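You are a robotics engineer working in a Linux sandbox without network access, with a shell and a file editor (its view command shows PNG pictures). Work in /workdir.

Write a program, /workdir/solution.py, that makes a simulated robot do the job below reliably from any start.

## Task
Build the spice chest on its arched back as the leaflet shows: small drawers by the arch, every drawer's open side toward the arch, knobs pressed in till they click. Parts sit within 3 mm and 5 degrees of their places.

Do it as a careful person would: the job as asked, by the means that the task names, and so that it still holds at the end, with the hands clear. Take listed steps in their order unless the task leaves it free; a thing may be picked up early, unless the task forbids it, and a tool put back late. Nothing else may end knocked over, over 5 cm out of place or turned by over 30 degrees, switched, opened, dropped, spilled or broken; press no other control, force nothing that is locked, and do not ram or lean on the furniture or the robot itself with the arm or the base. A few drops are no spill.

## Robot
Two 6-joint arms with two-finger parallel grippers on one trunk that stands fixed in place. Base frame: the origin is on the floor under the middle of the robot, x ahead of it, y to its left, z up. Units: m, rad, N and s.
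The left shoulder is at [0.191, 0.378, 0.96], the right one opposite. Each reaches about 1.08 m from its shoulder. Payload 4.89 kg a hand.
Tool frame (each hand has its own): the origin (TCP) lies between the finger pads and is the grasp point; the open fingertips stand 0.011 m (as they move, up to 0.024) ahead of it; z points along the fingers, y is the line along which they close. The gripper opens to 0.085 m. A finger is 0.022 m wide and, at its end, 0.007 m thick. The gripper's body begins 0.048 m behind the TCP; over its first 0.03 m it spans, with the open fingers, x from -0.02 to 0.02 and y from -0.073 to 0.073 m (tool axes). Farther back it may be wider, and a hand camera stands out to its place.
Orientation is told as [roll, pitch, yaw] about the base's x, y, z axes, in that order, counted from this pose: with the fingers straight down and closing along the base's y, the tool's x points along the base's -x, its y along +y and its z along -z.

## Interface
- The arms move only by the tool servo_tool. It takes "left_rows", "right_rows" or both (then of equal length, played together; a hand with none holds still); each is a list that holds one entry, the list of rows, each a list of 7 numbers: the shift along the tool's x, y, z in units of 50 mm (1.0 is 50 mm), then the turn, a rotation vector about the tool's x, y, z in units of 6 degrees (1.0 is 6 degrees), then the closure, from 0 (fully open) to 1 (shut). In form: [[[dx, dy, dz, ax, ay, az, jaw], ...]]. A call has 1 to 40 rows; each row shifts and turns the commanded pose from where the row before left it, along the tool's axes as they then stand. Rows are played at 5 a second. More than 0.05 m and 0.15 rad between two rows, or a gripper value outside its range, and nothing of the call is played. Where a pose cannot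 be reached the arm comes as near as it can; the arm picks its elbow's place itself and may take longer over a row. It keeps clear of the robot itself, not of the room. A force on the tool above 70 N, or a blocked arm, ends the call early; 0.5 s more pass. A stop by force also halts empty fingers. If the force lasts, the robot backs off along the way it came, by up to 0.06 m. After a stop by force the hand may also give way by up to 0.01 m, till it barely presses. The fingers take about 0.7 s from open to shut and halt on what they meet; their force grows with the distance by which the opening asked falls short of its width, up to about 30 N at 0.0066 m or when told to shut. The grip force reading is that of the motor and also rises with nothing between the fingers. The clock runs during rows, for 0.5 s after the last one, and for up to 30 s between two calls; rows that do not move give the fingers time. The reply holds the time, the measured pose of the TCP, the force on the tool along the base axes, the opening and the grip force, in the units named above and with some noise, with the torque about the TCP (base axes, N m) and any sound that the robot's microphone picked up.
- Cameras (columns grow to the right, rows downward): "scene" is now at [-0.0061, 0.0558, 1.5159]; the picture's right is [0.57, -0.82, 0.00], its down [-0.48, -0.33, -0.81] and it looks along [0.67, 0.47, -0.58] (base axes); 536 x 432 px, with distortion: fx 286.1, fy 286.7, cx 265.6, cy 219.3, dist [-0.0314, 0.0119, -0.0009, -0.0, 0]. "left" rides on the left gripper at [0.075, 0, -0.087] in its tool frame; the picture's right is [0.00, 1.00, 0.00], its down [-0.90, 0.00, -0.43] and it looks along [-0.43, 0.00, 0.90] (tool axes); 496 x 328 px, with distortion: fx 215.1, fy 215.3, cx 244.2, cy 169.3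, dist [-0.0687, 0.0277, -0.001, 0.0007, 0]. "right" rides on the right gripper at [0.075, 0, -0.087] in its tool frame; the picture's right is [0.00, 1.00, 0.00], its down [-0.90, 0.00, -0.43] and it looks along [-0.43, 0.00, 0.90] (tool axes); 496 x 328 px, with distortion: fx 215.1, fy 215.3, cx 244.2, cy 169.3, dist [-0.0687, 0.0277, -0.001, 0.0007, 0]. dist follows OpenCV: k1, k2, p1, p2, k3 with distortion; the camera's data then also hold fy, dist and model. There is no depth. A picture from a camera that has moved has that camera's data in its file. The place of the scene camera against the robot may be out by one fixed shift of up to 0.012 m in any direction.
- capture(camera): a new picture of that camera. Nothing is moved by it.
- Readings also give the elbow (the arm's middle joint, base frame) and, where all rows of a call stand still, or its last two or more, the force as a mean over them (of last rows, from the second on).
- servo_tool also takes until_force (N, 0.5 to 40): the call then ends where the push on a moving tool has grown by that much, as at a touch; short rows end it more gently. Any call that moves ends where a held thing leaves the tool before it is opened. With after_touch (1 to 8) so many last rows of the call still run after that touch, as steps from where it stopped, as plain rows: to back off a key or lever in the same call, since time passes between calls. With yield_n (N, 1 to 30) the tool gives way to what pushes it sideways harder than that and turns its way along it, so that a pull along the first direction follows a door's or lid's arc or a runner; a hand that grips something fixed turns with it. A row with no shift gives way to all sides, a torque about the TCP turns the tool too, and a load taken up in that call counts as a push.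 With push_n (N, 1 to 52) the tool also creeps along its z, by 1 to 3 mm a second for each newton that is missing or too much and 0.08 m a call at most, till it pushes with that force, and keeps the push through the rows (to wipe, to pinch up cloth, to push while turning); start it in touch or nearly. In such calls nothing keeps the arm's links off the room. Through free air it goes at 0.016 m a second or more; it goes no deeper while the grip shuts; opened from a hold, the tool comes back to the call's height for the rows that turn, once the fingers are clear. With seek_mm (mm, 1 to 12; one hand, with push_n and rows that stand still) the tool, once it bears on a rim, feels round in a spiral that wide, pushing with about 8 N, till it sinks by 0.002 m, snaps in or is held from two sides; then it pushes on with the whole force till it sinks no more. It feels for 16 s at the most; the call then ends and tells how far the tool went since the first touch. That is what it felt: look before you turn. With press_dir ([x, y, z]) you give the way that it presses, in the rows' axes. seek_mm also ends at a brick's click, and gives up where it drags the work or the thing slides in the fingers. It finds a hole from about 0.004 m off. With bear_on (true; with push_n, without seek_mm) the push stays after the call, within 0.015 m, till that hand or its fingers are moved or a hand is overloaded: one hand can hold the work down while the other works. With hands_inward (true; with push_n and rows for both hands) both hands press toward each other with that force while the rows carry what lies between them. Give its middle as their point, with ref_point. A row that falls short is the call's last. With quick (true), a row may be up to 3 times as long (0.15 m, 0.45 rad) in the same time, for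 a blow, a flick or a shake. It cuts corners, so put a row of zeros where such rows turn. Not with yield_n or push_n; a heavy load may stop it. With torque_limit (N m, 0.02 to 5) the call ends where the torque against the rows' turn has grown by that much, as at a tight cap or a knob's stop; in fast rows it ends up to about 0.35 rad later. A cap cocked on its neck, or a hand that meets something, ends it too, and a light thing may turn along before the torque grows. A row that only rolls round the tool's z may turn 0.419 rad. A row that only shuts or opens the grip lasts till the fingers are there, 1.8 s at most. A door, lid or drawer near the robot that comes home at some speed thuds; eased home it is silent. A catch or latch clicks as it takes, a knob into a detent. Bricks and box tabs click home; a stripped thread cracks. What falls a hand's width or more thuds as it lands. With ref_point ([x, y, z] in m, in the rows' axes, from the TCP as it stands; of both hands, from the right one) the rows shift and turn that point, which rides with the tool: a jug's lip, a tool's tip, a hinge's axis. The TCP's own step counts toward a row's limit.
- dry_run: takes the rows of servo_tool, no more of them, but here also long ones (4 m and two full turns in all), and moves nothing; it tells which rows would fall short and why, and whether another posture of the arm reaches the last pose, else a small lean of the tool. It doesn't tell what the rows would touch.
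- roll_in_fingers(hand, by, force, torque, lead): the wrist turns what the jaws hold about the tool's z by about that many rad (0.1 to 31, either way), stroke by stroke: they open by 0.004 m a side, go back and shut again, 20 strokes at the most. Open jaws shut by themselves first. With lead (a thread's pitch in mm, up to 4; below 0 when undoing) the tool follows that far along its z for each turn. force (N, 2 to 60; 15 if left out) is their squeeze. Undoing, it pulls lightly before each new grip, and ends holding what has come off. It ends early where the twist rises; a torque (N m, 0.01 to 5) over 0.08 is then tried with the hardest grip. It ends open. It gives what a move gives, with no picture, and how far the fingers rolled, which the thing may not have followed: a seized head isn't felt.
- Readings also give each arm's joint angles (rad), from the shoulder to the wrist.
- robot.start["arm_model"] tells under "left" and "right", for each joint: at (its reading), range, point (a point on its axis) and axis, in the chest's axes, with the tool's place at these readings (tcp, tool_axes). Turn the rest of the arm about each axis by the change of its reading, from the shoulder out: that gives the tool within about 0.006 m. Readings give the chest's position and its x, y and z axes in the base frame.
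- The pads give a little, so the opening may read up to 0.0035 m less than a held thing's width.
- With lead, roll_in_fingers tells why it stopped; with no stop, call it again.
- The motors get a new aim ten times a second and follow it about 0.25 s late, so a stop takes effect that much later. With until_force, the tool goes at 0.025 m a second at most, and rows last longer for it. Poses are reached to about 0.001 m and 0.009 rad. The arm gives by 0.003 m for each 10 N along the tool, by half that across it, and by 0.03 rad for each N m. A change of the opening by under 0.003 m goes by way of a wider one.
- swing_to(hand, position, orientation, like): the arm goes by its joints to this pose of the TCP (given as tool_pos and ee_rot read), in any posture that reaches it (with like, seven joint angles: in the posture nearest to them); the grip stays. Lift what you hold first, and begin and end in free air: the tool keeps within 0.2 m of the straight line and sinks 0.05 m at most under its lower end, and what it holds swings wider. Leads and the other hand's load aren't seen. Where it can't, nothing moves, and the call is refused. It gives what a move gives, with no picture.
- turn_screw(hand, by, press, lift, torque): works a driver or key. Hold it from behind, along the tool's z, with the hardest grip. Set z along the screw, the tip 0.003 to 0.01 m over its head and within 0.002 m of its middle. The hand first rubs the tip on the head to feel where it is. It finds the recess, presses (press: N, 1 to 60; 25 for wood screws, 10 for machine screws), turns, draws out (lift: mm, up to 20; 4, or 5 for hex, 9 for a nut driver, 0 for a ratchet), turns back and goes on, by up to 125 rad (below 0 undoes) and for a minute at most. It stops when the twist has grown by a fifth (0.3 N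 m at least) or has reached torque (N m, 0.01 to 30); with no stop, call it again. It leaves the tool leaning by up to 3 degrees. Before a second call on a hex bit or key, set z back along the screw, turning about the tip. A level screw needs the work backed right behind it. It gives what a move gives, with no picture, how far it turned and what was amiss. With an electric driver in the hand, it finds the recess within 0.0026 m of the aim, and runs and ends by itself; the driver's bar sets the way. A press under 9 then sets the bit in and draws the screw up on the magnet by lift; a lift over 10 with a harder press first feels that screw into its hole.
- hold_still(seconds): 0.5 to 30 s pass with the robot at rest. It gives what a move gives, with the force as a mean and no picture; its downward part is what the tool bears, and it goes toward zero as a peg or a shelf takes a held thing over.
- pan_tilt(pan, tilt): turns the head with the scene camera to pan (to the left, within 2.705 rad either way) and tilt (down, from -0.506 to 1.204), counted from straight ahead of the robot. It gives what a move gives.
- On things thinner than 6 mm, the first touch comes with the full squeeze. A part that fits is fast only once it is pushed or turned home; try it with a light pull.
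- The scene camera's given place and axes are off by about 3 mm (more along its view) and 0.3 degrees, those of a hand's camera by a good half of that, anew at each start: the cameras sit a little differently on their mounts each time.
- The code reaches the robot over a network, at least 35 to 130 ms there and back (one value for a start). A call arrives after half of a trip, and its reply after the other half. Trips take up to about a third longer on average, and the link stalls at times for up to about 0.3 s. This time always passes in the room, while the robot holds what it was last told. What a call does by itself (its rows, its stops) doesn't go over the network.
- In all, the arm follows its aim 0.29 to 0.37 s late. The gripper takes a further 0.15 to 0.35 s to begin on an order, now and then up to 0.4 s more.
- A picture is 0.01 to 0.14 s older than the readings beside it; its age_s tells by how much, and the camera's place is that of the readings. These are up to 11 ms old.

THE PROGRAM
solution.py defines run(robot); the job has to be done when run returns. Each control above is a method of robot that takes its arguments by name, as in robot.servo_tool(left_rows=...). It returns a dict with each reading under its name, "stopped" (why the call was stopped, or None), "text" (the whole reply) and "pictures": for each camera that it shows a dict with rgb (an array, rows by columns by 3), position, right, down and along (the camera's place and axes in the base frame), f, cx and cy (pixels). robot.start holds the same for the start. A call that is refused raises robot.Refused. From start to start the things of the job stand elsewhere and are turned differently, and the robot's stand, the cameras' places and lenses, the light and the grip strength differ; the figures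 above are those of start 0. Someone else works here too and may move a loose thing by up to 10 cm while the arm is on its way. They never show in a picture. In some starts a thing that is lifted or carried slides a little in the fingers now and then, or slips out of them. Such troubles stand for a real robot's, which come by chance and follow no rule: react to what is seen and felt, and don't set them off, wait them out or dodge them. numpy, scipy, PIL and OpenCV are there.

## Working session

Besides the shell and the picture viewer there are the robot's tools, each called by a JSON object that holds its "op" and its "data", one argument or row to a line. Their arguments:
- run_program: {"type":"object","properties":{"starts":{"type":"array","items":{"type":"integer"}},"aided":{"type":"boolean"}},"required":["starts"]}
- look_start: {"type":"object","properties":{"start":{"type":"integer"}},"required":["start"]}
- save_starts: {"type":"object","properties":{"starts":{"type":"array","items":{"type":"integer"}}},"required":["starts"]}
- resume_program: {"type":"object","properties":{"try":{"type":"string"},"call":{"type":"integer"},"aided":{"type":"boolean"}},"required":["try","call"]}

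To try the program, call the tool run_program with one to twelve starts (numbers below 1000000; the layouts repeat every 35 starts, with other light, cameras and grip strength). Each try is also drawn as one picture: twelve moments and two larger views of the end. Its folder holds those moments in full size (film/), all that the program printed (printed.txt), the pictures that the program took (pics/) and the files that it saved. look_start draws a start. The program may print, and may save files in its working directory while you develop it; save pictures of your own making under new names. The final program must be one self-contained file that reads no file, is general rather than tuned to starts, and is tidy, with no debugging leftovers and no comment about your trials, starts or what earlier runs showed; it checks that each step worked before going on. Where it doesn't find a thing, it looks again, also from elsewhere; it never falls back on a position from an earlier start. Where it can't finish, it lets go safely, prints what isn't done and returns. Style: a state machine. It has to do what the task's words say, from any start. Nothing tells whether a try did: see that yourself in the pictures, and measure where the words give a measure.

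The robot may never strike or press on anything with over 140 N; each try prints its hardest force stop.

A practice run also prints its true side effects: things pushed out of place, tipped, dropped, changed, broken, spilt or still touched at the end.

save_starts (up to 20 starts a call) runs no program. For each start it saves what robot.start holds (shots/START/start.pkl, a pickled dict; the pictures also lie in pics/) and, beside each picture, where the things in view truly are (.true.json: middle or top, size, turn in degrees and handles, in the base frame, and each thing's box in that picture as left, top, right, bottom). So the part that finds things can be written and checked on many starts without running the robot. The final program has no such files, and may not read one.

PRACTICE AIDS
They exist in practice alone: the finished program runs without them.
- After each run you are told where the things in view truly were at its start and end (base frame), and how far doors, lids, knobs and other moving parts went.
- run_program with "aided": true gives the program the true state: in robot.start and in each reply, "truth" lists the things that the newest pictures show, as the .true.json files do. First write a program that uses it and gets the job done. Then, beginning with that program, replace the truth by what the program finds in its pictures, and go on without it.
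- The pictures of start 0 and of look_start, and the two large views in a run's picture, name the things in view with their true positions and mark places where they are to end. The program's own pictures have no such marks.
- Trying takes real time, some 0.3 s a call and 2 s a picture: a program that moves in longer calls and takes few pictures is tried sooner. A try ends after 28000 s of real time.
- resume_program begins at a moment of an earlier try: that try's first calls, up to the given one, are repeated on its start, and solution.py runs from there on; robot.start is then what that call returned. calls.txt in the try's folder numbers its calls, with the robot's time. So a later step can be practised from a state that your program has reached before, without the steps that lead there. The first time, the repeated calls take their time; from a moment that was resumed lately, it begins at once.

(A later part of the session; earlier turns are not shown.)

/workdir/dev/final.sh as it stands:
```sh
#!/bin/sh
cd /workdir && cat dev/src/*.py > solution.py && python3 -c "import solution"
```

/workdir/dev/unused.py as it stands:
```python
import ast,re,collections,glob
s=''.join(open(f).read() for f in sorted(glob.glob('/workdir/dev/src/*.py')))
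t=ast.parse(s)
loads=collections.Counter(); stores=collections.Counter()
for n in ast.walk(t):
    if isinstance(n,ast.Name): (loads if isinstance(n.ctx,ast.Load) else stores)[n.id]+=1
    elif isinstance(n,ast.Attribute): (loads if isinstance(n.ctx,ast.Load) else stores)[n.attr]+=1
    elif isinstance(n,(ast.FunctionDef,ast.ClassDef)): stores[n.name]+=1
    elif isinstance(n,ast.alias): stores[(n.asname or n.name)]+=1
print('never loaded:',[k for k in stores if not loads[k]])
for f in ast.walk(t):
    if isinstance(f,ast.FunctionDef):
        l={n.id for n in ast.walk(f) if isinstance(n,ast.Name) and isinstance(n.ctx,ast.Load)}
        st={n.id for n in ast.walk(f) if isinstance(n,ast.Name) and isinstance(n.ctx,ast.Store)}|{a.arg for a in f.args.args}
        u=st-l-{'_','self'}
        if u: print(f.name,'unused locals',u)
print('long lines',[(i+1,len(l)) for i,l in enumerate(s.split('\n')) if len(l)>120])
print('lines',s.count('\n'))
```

```bash
cd /workdir; sed -n 331,624p dev/src/90_job.py
```

```text
    @property
    def slipped(self):
        return self.held.arm.width < 0.6 * self.held.hold.width

    def check_grip(self):
        if self.slipped:
            raise Trouble(f"the {self.held.part.shape.name} slipped from the fingers")

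    def let_go(self):
        grip, self.held = self.held, None
        grip.part.ride(None)
        self.back_away(grip.arm, grip.hold.depth + 8 * MM)

    def back_away(self, arm, by):
        """Opens the fingers a little and draws the hand back, and upward too if the other one is clear."""
        arm.grip(min(OPEN, arm.width + 0.7 * SLACK))
        clear = arm.within_reach(backed_off(arm.T, by), 0.003)
        above = arm.within_reach(shifted(clear, UP * 0.025))
        if clearance(arm.boxes(above), self.bench.body(arm.other, arm.other.T)) < 5 * MM:
            above = arm.within_reach(backed_off(clear, 0.025))
        arm.move(clear, above, step=0.012)

    def lift_clear(self):
        """Raises the held part till there is room around it."""
        bench, arm = self.bench, self.held.arm
        lifted = [arm.within_reach(shifted(arm.T, UP * lift), 0.003) for lift in np.arange(0, 0.1, 0.01)]
        arm.move(max(lifted, key=lambda T: clearance(bench.body(arm, T), bench.obstacles(arm), ROOM)), step=0.003)

    def pick(self):
        part, arm, _ = self.grip
        self.grasp()
        self.origin = part.T
        arm.move(shifted(arm.T, UP * 0.025), step=0.008)
        if clearance(part.boxes, boxes_of(self.bench.built)) < 3 * MM:
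            self.lift_clear()
        self.rig.heard = ""
        self.check_grip()
        return self.dispatch

    def hand_over(self):
        """Holds the part up for the other hand, which takes it in a better grip."""
        part, giver, hold = self.held
        self.count_trouble()
        self.bench.go(giver, self.goal @ inv(part.offset), rest=1)
        self.check_grip()
        self.grasp()
        self.back_away(giver, hold.depth + 0.02)
        self.check_grip()
        self.bench.park(giver)
        return self.dispatch

    def set_down(self):
        """Leaves the held part on its spot, and looks how it came to lie."""
        part, arm, _ = self.held
        self.bench.go(arm, shifted(self.goal @ inv(part.offset), UP * 0.025))
        self.check_grip()
        arm.move(shifted(self.goal @ inv(part.offset), -UP * 4 * MM), step=0.002, until_force=3)
        self.let_go()
        self.forget(part)
        self.count_trouble()
        return self.choose

    def nudge(self):
        """Slides a part that leaves the fingers no room to where it does, and looks how it came to lie."""
        part, arm, start, shift = self.push
        arm.grip(0)
        self.bench.go(arm, shifted(start, UP * 0.03))
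        self.forget(part)
        if arm.move(start, step=MM, until_force=3) and arm.T[2, 3] > start[2, 3] + 8 * MM:
            raise Trouble(f"the fingers met something on their way to the {part.shape.name}")
        arm.move(shifted(arm.T, shift), step=0.004, until_force=10)
        free = shifted(arm.T, 3 * MM * (UP - unit(shift)))
        arm.move(free, shifted(free, UP * 0.03), step=0.01)
        self.count_trouble()
        return self.choose

    # ---- Building a part in ----------------------------------------------------------

    @property
    def home(self):
        """Where the held part belongs now; a knob goes where its drawer's hole was seen."""
        T = self.bench.back.T @ self.seat
        return shifted(T, (self.drawer_below.p - T[:3, 3]) * (1, 1, 0)) if self.drawer_below else T

    @property
    def drawer_below(self):
        return self.done[LEAFLET[LEAFLET.index(self.place) - len(DRAWER_PLACES)]] if self.place.shape is KNOB else None

    @property
    def height(self):
        return self.held.part.p[2] - self.home[2, 3]

    def tool_at(self, height, aside=(0, 0)):
        """The tool's pose that has the held part this high over its place."""
        return self.home @ pose((*aside, height)) @ inv(self.held.part.offset)

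    def lower_to(self, height, step, force):
        """Lowers the held part till it is this high or bears with this force. Tells why it stopped, or None."""
        arm = self.held.arm
        stopped = arm.move(shifted(arm.T, UP * (height - self.height)), step=step, until_force=force)
        self.check_grip()
        return stopped

    def carry(self):
        """Brings the part down over its place, without penning the other hand in."""
        arm, goal = self.held.arm, self.tool_at(self.place.entry + 0.016)
        if clearance(arm.boxes(goal), arm.other.boxes()) < 3 * ROOM:
            self.bench.park(arm.other)
        if self.bench.attain(arm, arm.within_reach(shifted(goal, UP * SAG), 0.006)):
            arm.move(goal, step=0.005, until_force=4)
        else:
            self.bench.go(arm, goal)
        self.check_grip()
        return self.align

    def align(self):
        """Looks at the part and its place from two sides, and makes sure that it is the right way round."""
        bench, (part, arm, _) = self.bench, self.held
        facing = heading(arm.T[:3, 1] if part.shape is KNOB else self.home[:3, 1])
        askew = 0.6 if part.shape is KNOB else 0.5 * (part.shape is SMALL and abs(part.offset[1, 0]) > 0.5)
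        azimuths = [facing + side + sign * (askew + self.askew) for side in (0, np.pi) for sign in (1, -1)]
        sight = dict(arm=arm.other, target=part.p - UP * (part.shape.half[2] - 5 * MM),
                     distance=0.17 + 0.5 * part.shape.half[0], elevation=0.35 if part.shape is KNOB else 0.55,
                     avoid=arm.boxes(self.tool_at(0), OPEN))
        views = bench.look(azimuths=azimuths, **sight)
        if not views:
            raise Trouble("the other hand finds no view of the place")
        vantage = arm.other.T
        views += bench.look(azimuths=heading((vantage @ CAMERA)[:3, 2]) + np.array([1.3, -1.3]), **sight)
        bench.attain(arm.other, vantage, rest=1)
        views.append(self.rig.view(arm))
        self.measure(views)
        if orient(part, views, bench.others(part)):
            return self.recover
        if part.certainty < CERTAIN:
            raise Trouble(f"it is not clear which way round the {part.shape.name} is")
        return self.enter

    def measure(self, views):
        """Sees how the held part sits in the fingers, and where the chest lies."""
        bench, (part, arm, _) = self.bench, self.held
        self.check_grip()
        if fit_chest(bench, views, reaches=(6, 3, 1.5)).share < LOST + 0.1:
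            self.in_doubt = True
            raise Trouble("the chest is not as it was")
        if fit_in_hand(bench, part, views).share < LOST:
            raise Trouble(f"the {part.shape.name} is not to be seen in the fingers")
        loose = {self.drawer_below: on_bench(0.4 * MM, 0.1 * MM, 0.001)} if self.drawer_below else {}
        fit_chest(bench, views, {part: in_hand(arm), **loose}, (2, 1.5))

    def enter(self):
        """Feels for the opening with a light touch, a little aside each time that it meets a rim."""
        (part, arm, _), entry = self.held, self.place.entry
        feet = part.shape.half * [(-1, 0, -1), (1, 0, -1)]
        for aside in PROBES:
            poised = self.tool_at(entry + 3 * MM, aside)
            too_low = (apply(poised @ part.offset, feet) - apply(part.T, feet))[:, 2].max(initial=0)
            arm.move(shifted(arm.T, UP * too_low), poised, step=0.006)
            arm.settle(poised, apply(part.offset, feet))
            self.lower_to(entry - 8 * MM, MM, self.place.touch)
            sunk = max(0, entry - self.height)
            if sunk > 5 * MM and part.shape.half[0] > 0.05:
                self.measure(self.rig.views())  # one end may rest on a rim while the other swings down
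            off = local(self.home, apply(part.T, feet)) - feet
            if sunk > 5 * MM and np.ptp(off[:, 2]) < 6 * MM and norm(off[:, :2]).max() < 5 * MM:
                return self.slide_home
            arm.move(shifted(arm.T, UP * (2 * sunk + 4 * MM)), step=0.002, rest=1)
            if part.shape is not KNOB:
                self.measure(self.rig.views())
        self.in_doubt = True
        raise Trouble(f"the {part.shape.name} does not find its way in")

    def slide_home(self):
        """Slides the part down as far as it goes with a light push, and lets go of it."""
        part, _, hold = self.held
        last = release_height(part.shape, part.offset, hold.width)
        for more in (1, 2.5, 2.5):
            self.lower_to(last or -2 * MM, 2 * MM, self.place.touch + more)
            if self.height < last + 5 * MM:
                break
        if not last and self.height < 6 * MM:
            self.lower_to(-5 * MM, MM, 15 if part.shape is KNOB else 7)
        self.in_doubt = abs(self.height - last) > 4 * MM
        self.let_go()
        self.note_built(part, self.place)
        return self.check

    def note_built(self, part, place):
        part.ride(self.bench.back)
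        self.done[place] = part

    def is_fast(self, part):
        """Whether the part holds once it is down: a knob has to have clicked."""
        if part.shape is KNOB and ("snap" in self.rig.heard or "click" in self.rig.heard):
            self.clicked.add(part)
            self.rig.heard = ""
        return part.shape is not KNOB or part in self.clicked

    def check(self):
        """Sees whether the part sits in its place."""
        bench, (place, part) = self.bench, list(self.done.items())[-1]
        views = self.rig.views()
        fit_chest(bench, views, {part: on_bench(MM)})
        high = stands_proud(bench, part, place, views)
        if self.is_fast(part) and high is not None and high < SEATED and not self.in_doubt:
            self.seated.add(part)
        self.in_doubt = part not in self.seated or self.place is None
        return self.choose

    def inspect(self):
        """Looks the whole chest over for parts that are not home."""
        bench, before = self.bench, self.bench.back.p
        views = bench.look_round(before + UP * (DEPTH + 0.01), 0.25, self.askew)
        if not views or find_chest(bench, views).share < LOST:
            raise Trouble("the chest is not to be seen")
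        if not self.done and norm(bench.back.p - before) > 0.02:
            self.within_reach = False
        for place, part in list(self.done.items()):
            high = stands_proud(bench, part, place, views)
            if high is None and part not in self.clicked:
                self.forget(self.done.pop(place))
                self.count_trouble()
            elif high is None or high > RISEN:
                self.seated.discard(part)
        self.in_doubt = False
        return self.choose

    def press(self):
        """Pushes a part down with the closed fingertips, at its higher end, and feels how far it goes."""
        bench, place, part = self.bench, self.proud, self.done[self.proud]
        along = np.sign(part.T[2, 0]) * max(0, part.shape.half[0] - 0.028)
        point = apply(part.T, (along, 0, part.shape.half[2]))
        arm = bench.free_arm(point)
        over = fingertips_over(bench, arm, point)
        self.in_doubt = True
        if over is None:
            raise Trouble(f"the {part.shape.name} cannot be reached to press it")
        arm.grip(0)
        bench.go(arm, over)
        seen = part.offset[2, 3] - place.z
        stopped = arm.move(shifted(over, -UP * (seen + 0.03)), step=0.002, until_force=25 if part.shape is KNOB else 12)
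        felt = local(bench.back.T, corners(arm.boxes()))[:, 2].min() - part.shape.half[2] - place.z
        arm.move(over, step=0.01)
        self.back_away(arm, 0.01)
        if not self.is_fast(part) or not stopped or felt < -3 * SEATED:
            self.forget(self.done.pop(place))
            raise Trouble(f"the {part.shape.name} does not sit in its place")
        if felt > (SEATED if seen > SEATED else 2 * SEATED):
            raise Trouble(f"the {part.shape.name} does not go all the way down")
        self.seated.add(part)
        self.count_trouble()
        self.in_doubt = seen > RISEN
        part.offset = at_height(part.offset, place.z)
        return self.choose

    # ---- Troubles and the end --------------------------------------------------------

    def recover(self):
        """Gets the hands clear, and takes stock of what they still hold."""
        bench = self.bench
        if self.held and self.slipped:
            part, self.held = self.held.part, None
            over_place = norm(local(bench.back.T, part.p)[:2] - (self.place.x, self.place.y)) < 0.01
            if over_place and part.shape is self.place.shape and self.is_fast(part):
                self.note_built(part, self.place)
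                self.in_doubt = True
            else:
                self.forget(part)
        for arm in self.rig.arms:
            close = clearance(arm.boxes(), bench.obstacles(arm) + boxes_of(self.lost)) < ROOM
            if close and not bench.carried_by(arm):
                self.back_away(arm, 0.03)
        if self.held:
            part, arm, hold = self.held
            self.held = Grip(part, arm, hold._replace(T=inv(part.offset)))
            self.lift_clear()
            if not bench.park(arm.other) and bench.park(arm):
                bench.park(arm.other)
        return self.choose

    def withdraw(self):
        """Leaves what is still held on whatever lies below it, and takes the hands clear."""
        if self.held:
            arm = self.held.arm
            arm.move(at_height(arm.T, self.bench.z), step=0.004, until_force=4)
            self.let_go()
        for arm in 2 * self.rig.arms:
            self.bench.park(arm)
        return None


def run(robot):
    cv2.setNumThreads(1)
    Assembly(robot).run()
```

```bash
cd /workdir; sh dev/final.sh; python3 dev/unused.py; awk 'length>120{print FILENAME": "FNR}' solution.py; wc -l solution.py; python3 -m pyflakes solution.py 2>&1 | head; grep -n -i -E "open\(|pickle|imwrite|import os|trace|debug|start [0-9]|trial" solution.py; md5sum solution.py
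```

```text
never loaded: ['_']
match_silhouette unused locals {'score'}
edges_from unused locals {'eye'}
consider unused locals {'seen', 'best'}
long lines []
lines 2422
2422 solution.py
python3.13: No module named pyflakes
1377:        trial = Part(part.shape, part.T @ flip)
1378:        evidence[i] = support(trial, views, blockers).score
1381:                evidence[i] += 20 * sign * hollowness(trial, sign, view, blockers)
1383:                evidence[i] -= 20 * sign * dowel_holes(trial, sign, view, blockers)
1403:        trial, blockers = Part(part.shape, part.T), bench.others(part) + bench.rack
1405:        if support(trial, near, blockers).count > 60:
1406:            fit({trial: on_bench(3 * MM)}, near, blockers=blockers, reaches=(3, 1.5))
1407:            if support(trial, near, blockers).share < LOST:
f70a6a4a7a8a91bce3957bc31e0cf15b  solution.py
```

```bash
cd /workdir; cat dev/src/60_bench.py dev/src/65_strays.py; cat dev/src/80_grasps.py | head -150
```

```text
# --------------------------------------------------------------------------------------
# The bench: what is known of the things on it, and moving the arms among them.
# --------------------------------------------------------------------------------------

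ROOM = 12 * MM  # kept free around a travelling hand and its load
SAG = 25 * MM  # by which a load that slides in the fingers may come to hang lower
# Waypoints, as how far they lie above an end of the way and toward the robot.
DETOURS = [(0, 0), (0.04, 0), (0, 0.1), (0.1, 0), (0.1, 0.15), (0.2, 0), (0.25, 0.2)]
LOADED_DETOURS = [(0.07, 0), (0, 0.05), (0, -0.05), (0.04, -0.05), (0.09, -0.05)]


class Trouble(Exception):
    """A step did not work out."""


class Bench:
    def __init__(self, rig):
        self.rig = rig
        self.frame = np.eye(4)  # on the table top amid the kit, with x away from the robot
        self.parts = []  # all that was found, be it loose, in a hand or built in
        self.rack = []  # its box, once it is known
        self.outline = np.zeros((0, 3))  # points that are known to lie over the table
        self.unseen = []  # boxes over what has not been looked at yet

    @property
    def back(self):
        return next((part for part in self.parts if part.shape is BACK), None)

    @property
    def z(self):
        return self.frame[2, 3]

    @property
    def missing(self):
        return KIT - Counter(part.shape for part in self.parts)

    @property
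    def built(self):
        return self.carried_by(self.back) if self.back else []

    def loose(self, *shapes):
        return [part for part in self.carried_by(None) if part.shape in shapes]

    def carried_by(self, carrier):
        return [part for part in self.parts if part.carrier is carrier]

    def others(self, *parts):
        return boxes_of(self.parts, *parts)

    def add(self, part):
        self.parts.append(part)
        as_laid_out = self.unseen or part.shape in (BLOCK, KNOB)
        self.outline = np.vstack([self.outline, corners(part.boxes[:1]) if as_laid_out else part.p])

    @property
    def extent(self):
        """The least and the greatest x and y, in the bench's frame, at which things were seen."""
        points = local(self.frame, np.vstack([self.outline, self.frame[:3, 3]]))[:, :2]
        return points.min(0), points.max(0)

    def on_table(self, points, margin):
        (low, high), points = self.extent, local(self.frame, points)[:, :2]
        return (points > low + margin).all() and (points < high - margin).all()

    def surroundings(self):
        """The table, the rack, and fences behind and beside the kit, where other things stand."""
        high = self.extent[1]
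        fences = [(pose((0.1, 0, -0.05)), np.array([0.33, 1.2, 0.05])),
                  (pose((high[0] + 0.185, 0, 0)), np.array([0.1, 1.2, 0.3])),
                  (pose((0, max(high[1], 0.35) + 0.35, 0)), np.array([1, 0.1, 1]))]
        return moved_boxes(self.frame, fences) + self.rack + self.unseen

    def obstacles(self, arm, but=()):
        return self.surroundings() + self.others(*self.carried_by(arm), *but)

    def body(self, arm, T):
        """The arm and its load with the tool at T; an empty hand is as open as it was told to be."""
        load = [Part(part.shape, T @ part.offset) for part in self.carried_by(arm)]
        return arm.boxes(T, arm.width if load else OPEN * (1 - arm.jaw)) + boxes_of(load)

    def exposure(self, points):
        """How far these points lie within the strip along the table's front edge, from where things may fall off."""
        return np.maximum(0, self.extent[0][0] + 0.06 - local(self.frame, points)[..., 0])

    def toll(self, points, loaded):
        """The length of a way; with a load, it counts for more where it is high up or near the table's edge."""
        stretches = spaced(np.stack([points[:-1], points[1:]], 1), 5)
        risk = 10 * (stretches[..., 2] - self.z) + 100 * self.exposure(stretches)
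        return norm(np.diff(points, axis=0)) @ (1 + loaded * risk.mean(1))

    def route(self, arm, goal, room):
        """Waypoints to the goal that keep this far from everything, as soon as the ends allow; or None."""
        if clearance(self.body(arm, goal), arm.other.boxes()) < ROOM:
            return None
        start, obstacles, loaded = arm.T, self.obstacles(arm) + arm.other.boxes(), bool(self.carried_by(arm))
        ends = [(T[:3, 3], clearance(self.body(arm, T), obstacles) - MM) for T in (start, goal)]

        def free(T):
            needed = min(room, *(gap + 0.3 * max(0, norm(T[:3, 3] - p) - 0.06) for p, gap in ends))
            return arm.reaches(T, 0, 0.88) and clearance(self.body(arm, T), obstacles) > needed

        def clear(A, B):
            return all(map(free, arm.line(A, B, 0.025)))

        def around(T):
            inward, away = -direction(arm.bearing(T[:3, 3])), direction(heading((T - arm.other.T)[:3, 3]))
            top = max(start[2, 3], goal[2, 3]) - T[2, 3]
            shifts = [UP * (top + lift) + inward * by for lift, by in DETOURS + LOADED_DETOURS * loaded]
            shifts += [0.1 * away, 0.12 * (away + inward), 0.1 * (away + UP), -0.1 * T[:3, 2]]
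            return [T] + [arm.within_reach(shifted(T, shift)) for shift in shifts]

        if clear(start, goal):
            return [goal]
        ways = itertools.product([T for T in around(start) if clear(start, T)],
                                 [T for T in around(goal) if clear(T, goal)], [goal])
        ways = sorted(ways, key=lambda way: self.toll([T[:3, 3] for T in (start, *way)], loaded))
        return next((way for way in ways if clear(*way[:2])), None)

    def follow(self, arm, goal, rest=0):
        """Takes the hand to the goal if there is a free way, and tells whether there was."""
        load = self.carried_by(arm)
        route = (load and self.route(arm, goal, ROOM + SAG)) or self.route(arm, goal, ROOM)
        if route:
            stopped = arm.move(*route, step=0.03 if load else 0.045, rest=rest)
            if stopped or norm(arm.T[:3, 3] - goal[:3, 3]) > 0.015:
                raise Trouble(f"the {arm.name} arm {stopped or 'fell short of its goal'}")
        return bool(route)

    def attain(self, arm, goal, rest=0):
        """Like `follow`, but empty hands draw back first if they have to."""
        if self.follow(arm, goal, rest):
            return True
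        for hand in (arm.other, arm, arm.other):
            if not self.carried_by(hand) and self.park(hand) and self.follow(arm, goal, rest):
                return True
        return False

    def go(self, arm, goal, rest=0):
        if not self.attain(arm, goal, rest):
            raise Trouble(f"there is no free way for the {arm.name} arm")

    def park(self, arm):
        """Takes the hand to its own side, if it can; one with a load stays over the table."""
        point = apply(self.frame, (-0.05, 0.3 if arm is self.rig.left else -0.42, 0.2))
        goal = pose(point, turn(UP * arm.bearing(point)) @ FINGERS_DOWN)
        if not self.carried_by(arm):
            goal = at_height(pose(arm.base - 0.45 * goal[:3, 0], goal[:3, :3]), self.z + 0.3)
        return norm(goal[:3, 3] - arm.T[:3, 3]) < 0.02 or self.follow(arm, arm.within_reach(goal))

    def vantages(self, arm, target, distance, azimuths, elevation, avoid=()):
        """Free poses that have the target in view, first those that are most like the one asked for."""
        avoid = list(avoid) + (arm.other.boxes() if self.carried_by(arm.other) else [])
        obstacles = self.obstacles(arm) + avoid
        blockers = [(T, half) for T, half in self.others() + avoid if (np.abs(local(T, target)) > half).any()]
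        changes = itertools.product(np.arange(-8, 9) * 0.25, (0, -0.15, 0.15, -0.35, 0.35, -0.6), (1, 1.3, 1.7))
        for aside, steeper, farther in sorted(changes, key=lambda c: abs(c[0]) + 2 * abs(c[1]) + 1.5 * c[2]):
            for azimuth in azimuths:
                T = arm.looking(target, distance * farther, azimuth + aside, elevation + steeper)
                if (arm.reaches(T, 0.015) and not hidden((T @ CAMERA)[:3, 3], [target], blockers)[0]
                        and clearance(arm.boxes(T, OPEN), obstacles) > 1.5 * ROOM):
                    yield T

    def look(self, arm, *sight, **more):
        """Takes an open hand's camera to a vantage. Gives its view in a list, which may be empty."""
        for T in itertools.islice(self.vantages(arm, *sight, **more), 0, 16, 5):
            arm.set_jaw(OPEN)
            if self.attain(arm, T, rest=1):
                return [self.rig.view(arm)]
        return []

    def look_round(self, target, distance, askew):
        """Views of the target from three sides."""
        arm, views = self.free_arm(target), []
        if norm((arm.other.T[:3, 3] - target)[:2]) < 0.2:
            self.park(arm.other)
        for azimuth, elevation in ((-0.7, 0.9), (0, 1.25), (0.7, 0.9)):
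            views += self.look(arm, target, distance, [arm.bearing(target) + azimuth + askew], elevation)
        return views

    def nearest_arm(self, point):
        return min(self.rig.arms, key=lambda arm: norm(arm.base - point))

    def free_arm(self, point):
        arm = self.nearest_arm(point)
        return arm.other if self.carried_by(arm) else arm


# --------------------------------------------------------------------------------------
# Guessing the pose of a box-like part that lies anyhow, from its straight edges.
# --------------------------------------------------------------------------------------

BOX_EDGES = np.array([pair for pair in itertools.combinations(range(8), 2) if pair[0] ^ pair[1] in (1, 2, 4)])
SLANTS = 12


def slant(ends):
    run = ends[..., 1, :] - ends[..., 0, :]
    return np.arctan2(run[..., 1], run[..., 0]) * SLANTS / np.pi


class Sketch:
    """The straight edges of one material in a picture that no known part accounts for."""

    def __init__(self, view, material, known):
        self.view, wood = view, view.maps[material]
        ends = [np.zeros((0, 2, 2))]
        for image in (16 * np.sqrt(view.rgb[..., 0]), 16 * np.sqrt(view.rgb[..., 2]), 120 * wood):
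            large = cv2.resize(image.astype(np.uint8), None, fx=2, fy=2, interpolation=cv2.INTER_CUBIC)
            lines = cv2.createLineSegmentDetector(cv2.LSD_REFINE_STD, 0.6, 0.6, 1.0).detect(large)[0]
            if lines is not None:
                ends.append(lines.reshape(-1, 2, 2) / 2 - 0.25)
        ends = np.vstack(ends)
        unexplained = view.free * cv2.dilate(wood, np.ones((5, 5)))
        for part in known:
            for u, v in visible_edges(part, view, boxes_of(known, part))[1]:
                cv2.circle(unexplained, (round(u), round(v)), 2, 0, -1)
        self.ends = ends[(norm(ends[:, 1] - ends[:, 0]) > 9) & (sample(unexplained, spaced(ends, 9)).mean(1) > 0.4)]
        drawn = np.ones((SLANTS,) + wood.shape, np.uint8)
        for (a, b), k in zip(self.ends.round().astype(int).tolist(), np.floor(slant(self.ends)).astype(int)):
            cv2.line(drawn[k % SLANTS], a, b, 0)
            cv2.line(drawn[(k + 1) % SLANTS], a, b, 0)
        self.distance = np.minimum([cv2.distanceTransform(layer, cv2.DIST_L2, 3) for layer in drawn], 99)

    def bears_out(self, ends, blur):
        """The share of each line, given by its ends' pixels, that runs along an edge of the sketch."""
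        u, v = np.moveaxis(np.clip(spaced(ends, 5).round().astype(int), 0, self.view.size - 1), -1, 0)
        layer = slant(ends).round().astype(int)[..., None] % SLANTS
        return np.exp(-0.5 * (self.distance[layer, v, u] / blur) ** 2).mean(-1)


def lines_in_space(sketches, centre, radius, floor, count):
    """The ends of the straight edges on which the sketches agree best."""
    lines = [np.zeros((0, 2, 3))]
    for a, b in itertools.permutations([sketch for sketch in sketches if len(sketch.ends)], 2):
        rays, others = a.view.rays(a.ends), b.view.rays(b.ends)
        normals = np.cross(others[:, 0], others[:, 1])
        depths = normals @ (b.view.eye - a.view.eye) / (rays @ normals.T + 1e-12)
        ends = (a.view.eye + depths.transpose(2, 0, 1)[..., None] * rays).reshape(-1, 2, 3)
        within = (norm(ends[..., :2] - centre[:2]) < radius) & (np.abs(ends[..., 2] - floor - 0.095) < 0.1)
        ends = ends[within.all(1) & (np.abs(norm(ends[:, 1] - ends[:, 0]) - 0.11) < 0.095)]
        lines.append(ends[b.bears_out(b.view.project(ends), 1.2) > 0.5])
    lines = np.vstack(lines)
    agreed = sum(sketch.bears_out(sketch.view.project(lines), 1.2) ** 2 for sketch in sketches)
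    lines, best = lines[np.argsort(-agreed - 8 * np.minimum(norm(lines[:, 1] - lines[:, 0]), 0.06))], []
    while len(lines) and len(best) < count:
        a, b = lines[0]
        best.append((a, b))
        lines = lines[norm(np.cross(lines - a, unit(b - a))).max(1) > 3 * MM]
    return best


def boxes_along(a, b, half):
    """Poses of a box with these half sizes that has one of its edges along the line from a to b."""
    way, length = unit(b - a), norm(b - a)
    rolls = Rotation.from_rotvec(np.outer(np.arange(60) * np.pi / 30, way)).as_matrix() @ axes(way, UP + 1e-3)
    for k, side, end in itertools.product(range(3), (1, -1), (1, 0, -1)):
        own = np.roll(half, -k - 1)
        if own[2] > max(0.02, length / 2 - 4 * MM):
            poses = np.tile(np.eye(4), (len(rolls), 1, 1))
            poses[:, :3, :3] = np.roll(rolls, k + 1, 2)
            poses[:, :3, 3] = (a + b) / 2 + rolls @ (own[0], side * own[1], end * (own[2] - length / 2))
            yield from poses


def match_box(shape, views, centre, radius, floor, count, known):
    """The likeliest poses of a part that may lie or lean in any way."""
    sketches = [Sketch(view, shape.material, known) for view in views]
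    lines = lines_in_space(sketches, centre, radius, floor, 30)
    poses = np.reshape([T for a, b in lines for T in boxes_along(a, b, shape.half)], (-1, 4, 4))
    poses = poses[poses[:, 2, 3] - np.abs(poses[:, 2, :3]) @ shape.half > floor - 6 * MM]
    points = poses[:, None, :3, 3] + (SIGNS * shape.half) @ poses[:, :3, :3].transpose(0, 2, 1)
    faces = SIGNS[BOX_EDGES].mean(1)
    score = np.zeros(len(poses))
    for sketch in sketches:
        uv = sketch.view.project(points)
        eye = np.einsum("nk,nka->na", sketch.view.eye - poses[:, :3, 3], poses[:, :3, :3])
        weight = (faces * eye[:, None] > shape.half).any(2) * np.sqrt((faces == 0) @ shape.half)
        wood = sample(sketch.view.maps[shape.material], 0.65 * uv + 0.35 * uv.mean(1, keepdims=True)).mean(1)
        score += wood * (weight * sketch.bears_out(uv[:, BOX_EDGES], 2.5)).sum(1) / (weight.sum(1) + 1e-9)
    best = []
    for T in poses[np.argsort(-score)[:400]]:
        alike = any(norm(D[:3, 3]) < 0.012 and np.abs(D.diagonal()).min() > 0.97 for D in (inv(T) @ B for B in best))
        if len(best) < count and not alike and clearance([(T, shape.half)], boxes_of(known)) > -8 * MM:
            best.append(T)
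    return best


# --------------------------------------------------------------------------------------
# Choosing grasps, free spots and the place of work.
# --------------------------------------------------------------------------------------

SLACK = 18 * MM  # by which the fingers open wider than a part, where there is room
# T: the tool's pose in the part's frame; play: by how much the width may differ
Hold = namedtuple("Hold", "T width depth cost play slack", defaults=[SLACK])
Grip = namedtuple("Grip", "part arm hold")
Push = namedtuple("Push", "part arm start shift")
STAND_OFF = 0.04  # from where a hand takes a last look at a part
# What the fingers take up beside the outer boards, in the chest's frame.
FINGER_ROOM = [(pose(UP * DEPTH), np.array(half)) for half in ((0.133, 0.04, 0.03), (0.04, 0.095, 0.03))]


def holds_about(pad, approach, closing, width, depth, tilts, cost=0.0, play=2 * MM):
    """Holds with the pads' middles at `pad` and the hand leaning about the line of closing."""
    holds = []
    for tilt, sign in itertools.product({*tilts, *(-t for t in tilts)}, (1, -1)):
        z = turn(closing * tilt) @ approach
        T = pose(pad + z * (depth / 2 - fingertip(width)), axes(z, sign * closing))
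        holds.append(Hold(T, width, depth, cost + abs(tilt), play))
    return holds


@functools.lru_cache(maxsize=None)
def building_holds(shape):
    """Holds from above, with which the part can go into its place."""
    if shape is KNOB:
        holds = [hold for a in np.arange(16) * np.pi / 16
                 for depth, tilts in ((14 * MM, (0, 0.19, 0.38, 0.57)), (9 * MM, (0.8, 0.95, 1.1)))
                 for hold in holds_about(UP * KNOB_HEAD, -UP, direction(a), 20.5 * MM, depth, tilts)]
        return holds + [hold._replace(T=hold.T @ pose(X * aside * MM), cost=hold.cost + 0.6)
                        for hold in holds if hold.cost < 0.4 for aside in (5.5, -5.5)]
    depth = 12 * MM if shape in DRAWERS else 28 * MM
    pad = UP * (DEPTH - depth) / 2
    return [hold for closing in ((Y, X) if shape is SMALL else (Y,))
            for hold in holds_about(pad, -UP, closing, 2 * shape.half @ closing, depth, np.arange(5) * 0.14)]


@functools.lru_cache(maxsize=None)
def any_holds(shape):
    """Holds from all sides, for a part that cannot be taken from above."""
    holds = list(building_holds(shape))
    if shape is KNOB:
        ways = ((LYING_KNOB, 7 * MM, (0, 0.12)), (LYING_KNOB, 10 * MM, (0.2, 0.4)),
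                (UPTURNED_KNOB, 21 * MM, (0.7, 0.9)))
        for a, (rest, height, tilts) in itertools.product(np.arange(8) * np.pi / 8, ways):
            width = 15 * MM if rest is UPTURNED_KNOB else (20 + 10 * np.sin(a)) * MM
            pad = np.array([0, -7 * MM * np.cos(a) ** 4 * (rest is LYING_KNOB), height])
            for shift in (0, 6 * MM, -6 * MM):
                holds += [hold._replace(T=inv(rest) @ hold.T @ pose(X * shift)) for hold in holds_about(
                    pad, -UP, direction(a), width, 8 * MM, tilts, 30 * width + 100 * abs(shift), 8 * MM)]
        return holds
    for (closing, axis, along), sign in itertools.product(itertools.permutations(np.eye(3)), (1, -1)):
        width, through, span = 2 * shape.half @ closing, 2 * shape.half @ axis, max(0, shape.half @ along - 12 * MM)
        if width < OPEN - 0.01:
            shifts = np.linspace(-span, span, 1 + 2 * int(np.ceil(span / 0.03)))
            depths = {min(through - 2 * MM, 18 * MM), min(through - 4 * MM, 10 * MM), min(through / 2, 10 * MM)}
            for depth, shift in itertools.product(depths, shifts):
                pad = along * shift - sign * axis * (through - depth) / 2
                cost = 0.5 + 3 * abs(shift) - 20 * depth
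                holds += holds_about(pad, sign * axis, closing, width, depth, (0, 0.3, 0.6), cost)
    return holds + [hold._replace(slack=7 * MM, cost=hold.cost + 0.7) for hold in holds]


def opening(hold):
    return min(OPEN, hold.width + hold.slack)


def backed_off(T, by):
    return T @ pose((0, 0, -by))


def release_height(shape, offset, width):
    """How far above home a part is let go: the fingers cannot follow a drawer into the chest."""
    if shape not in DRAWERS:
        return 0.0
    return DEPTH / 2 + 2 * MM - local(offset, corners(hand_boxes(round(width, 3))))[:, 2].min()


def usable(bench, grip, T, rise=0.025):
    """Whether the hand can come and go with this grip on the part at T, and lift it by `rise`."""
    part, arm, hold = grip
    tool = T @ hold.T
    poses = [tool, backed_off(tool, hold.depth + 8 * MM), shifted(tool, UP * rise)]
    if not all(arm.reaches(at, 0.006) for at in poses):
        return False
    obstacles = bench.obstacles(arm, [part])
    return all(clearance(arm.boxes(at, width), obstacles, 0.01) > 1.2 * MM
               for at, width in zip([tool] + poses, (hold.width, opening(hold), opening(hold), hold.width)))


def awkwardness(bench, arm, tool):
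    """Grows with a stretched arm, a wound-up wrist, and a hand that juts toward the far side."""
    spare, spin, _ = arm.posture(tool)
    outward = tool[:3, :3].T @ bench.frame[:3, 0]
    return 4 * max(0, 0.03 - spare) + 0.3 * max(0, abs(spin) - 2.5) + 0.03 * (outward[0] + abs(outward[1]))


def grips(bench, part, holds, attempt=0, shift=0):
    """The grips with which the part can be taken as it lies, the easiest first; later attempts vary the order."""
    def cost(grip):
        effort = grip.hold.cost + awkwardness(bench, grip.arm, T @ grip.hold.T)
        return effort + 0.6 * norm(grip.arm.base - part.p) + 0.1 * max(0, attempt - 1) * chance.random()

    T, chance = shifted(part.T, shift), np.random.default_rng(attempt)
    downward = [hold for hold in holds if (T @ hold.T)[2, 2] < -0.1]
    options = [Grip(part, arm, hold) for arm in bench.rig.arms for hold in downward]
    return (grip for grip in sorted(options, key=cost) if usable(bench, grip, T))


def best_goal(bench, grip, goals, height, rise=0.025, turning=0.0):
    """The easiest of the goals over which the part can be let go at this height, or None."""
    def cost(T):
        return awkwardness(bench, grip.arm, T @ grip.hold.T) + turning * norm(rotvec(inv(grip.part.T) @ T))

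    return next((T for T in sorted(goals, key=cost) if usable(bench, grip, shifted(T, UP * height), rise)), None)


def goal_in_chest(bench, grip, place):
    """The pose in which the part can be put into its place with this grip, or None."""
    part, _, hold = grip
    height = release_height(part.shape, inv(hold.T), hold.width) + MM
    if abs(hold.T[0, 3]) > 0.03 or hold.T[2, 2] > -0.3 or hold.play > 3 * MM or height > 0.04:
        return None
    return best_goal(bench, grip, place_poses(bench.back.T, place), height, place.entry + 0.016 - height)


def goal_on_table(bench, grip, spots):
    """The pose in which the part can be left on the first of these spots that will do, or None."""
    heights = (0, 8 * MM) if grip.part.shape is KNOB else (0,)
    goals = (best_goal(bench, grip, poses, height, turning=0.1) for poses in spots for height in heights)
    return next((goal for goal in goals if goal is not None), None)


def swept(hold):
    """The room that a hand takes up as it comes to this hold, in the part's frame."""
    wide = opening(hold._replace(slack=SLACK))
    stages = ((0, hold.width), (0, wide), (hold.depth + STAND_OFF, wide))
    return [box for by, width in stages for box in moved_boxes(backed_off(hold.T, by), hand_boxes(round(width, 3)))]


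def meeting_poses(bench, left, right):
    """Poses over the table for a part that the left and the right hand hold in these ways."""
    left, right = (backed_off(hold.T, 0.25)[:3, 3] for hold in (left, right))
    between = axes(-UP, Y) @ axes(1e-6 - left - right, left - right).T
    for height, x, pitch, roll, yaw in itertools.product(
            (0.17, 0.25), (-0.08, -0.14), (-0.5, 0, -1, -1.5), (0, 0.5, -0.5), (0, 0.5, -0.5)):
        yield bench.frame @ pose((x, 0, height), turn(UP * yaw) @ turn(X * roll) @ turn(Y * pitch) @ between)
```

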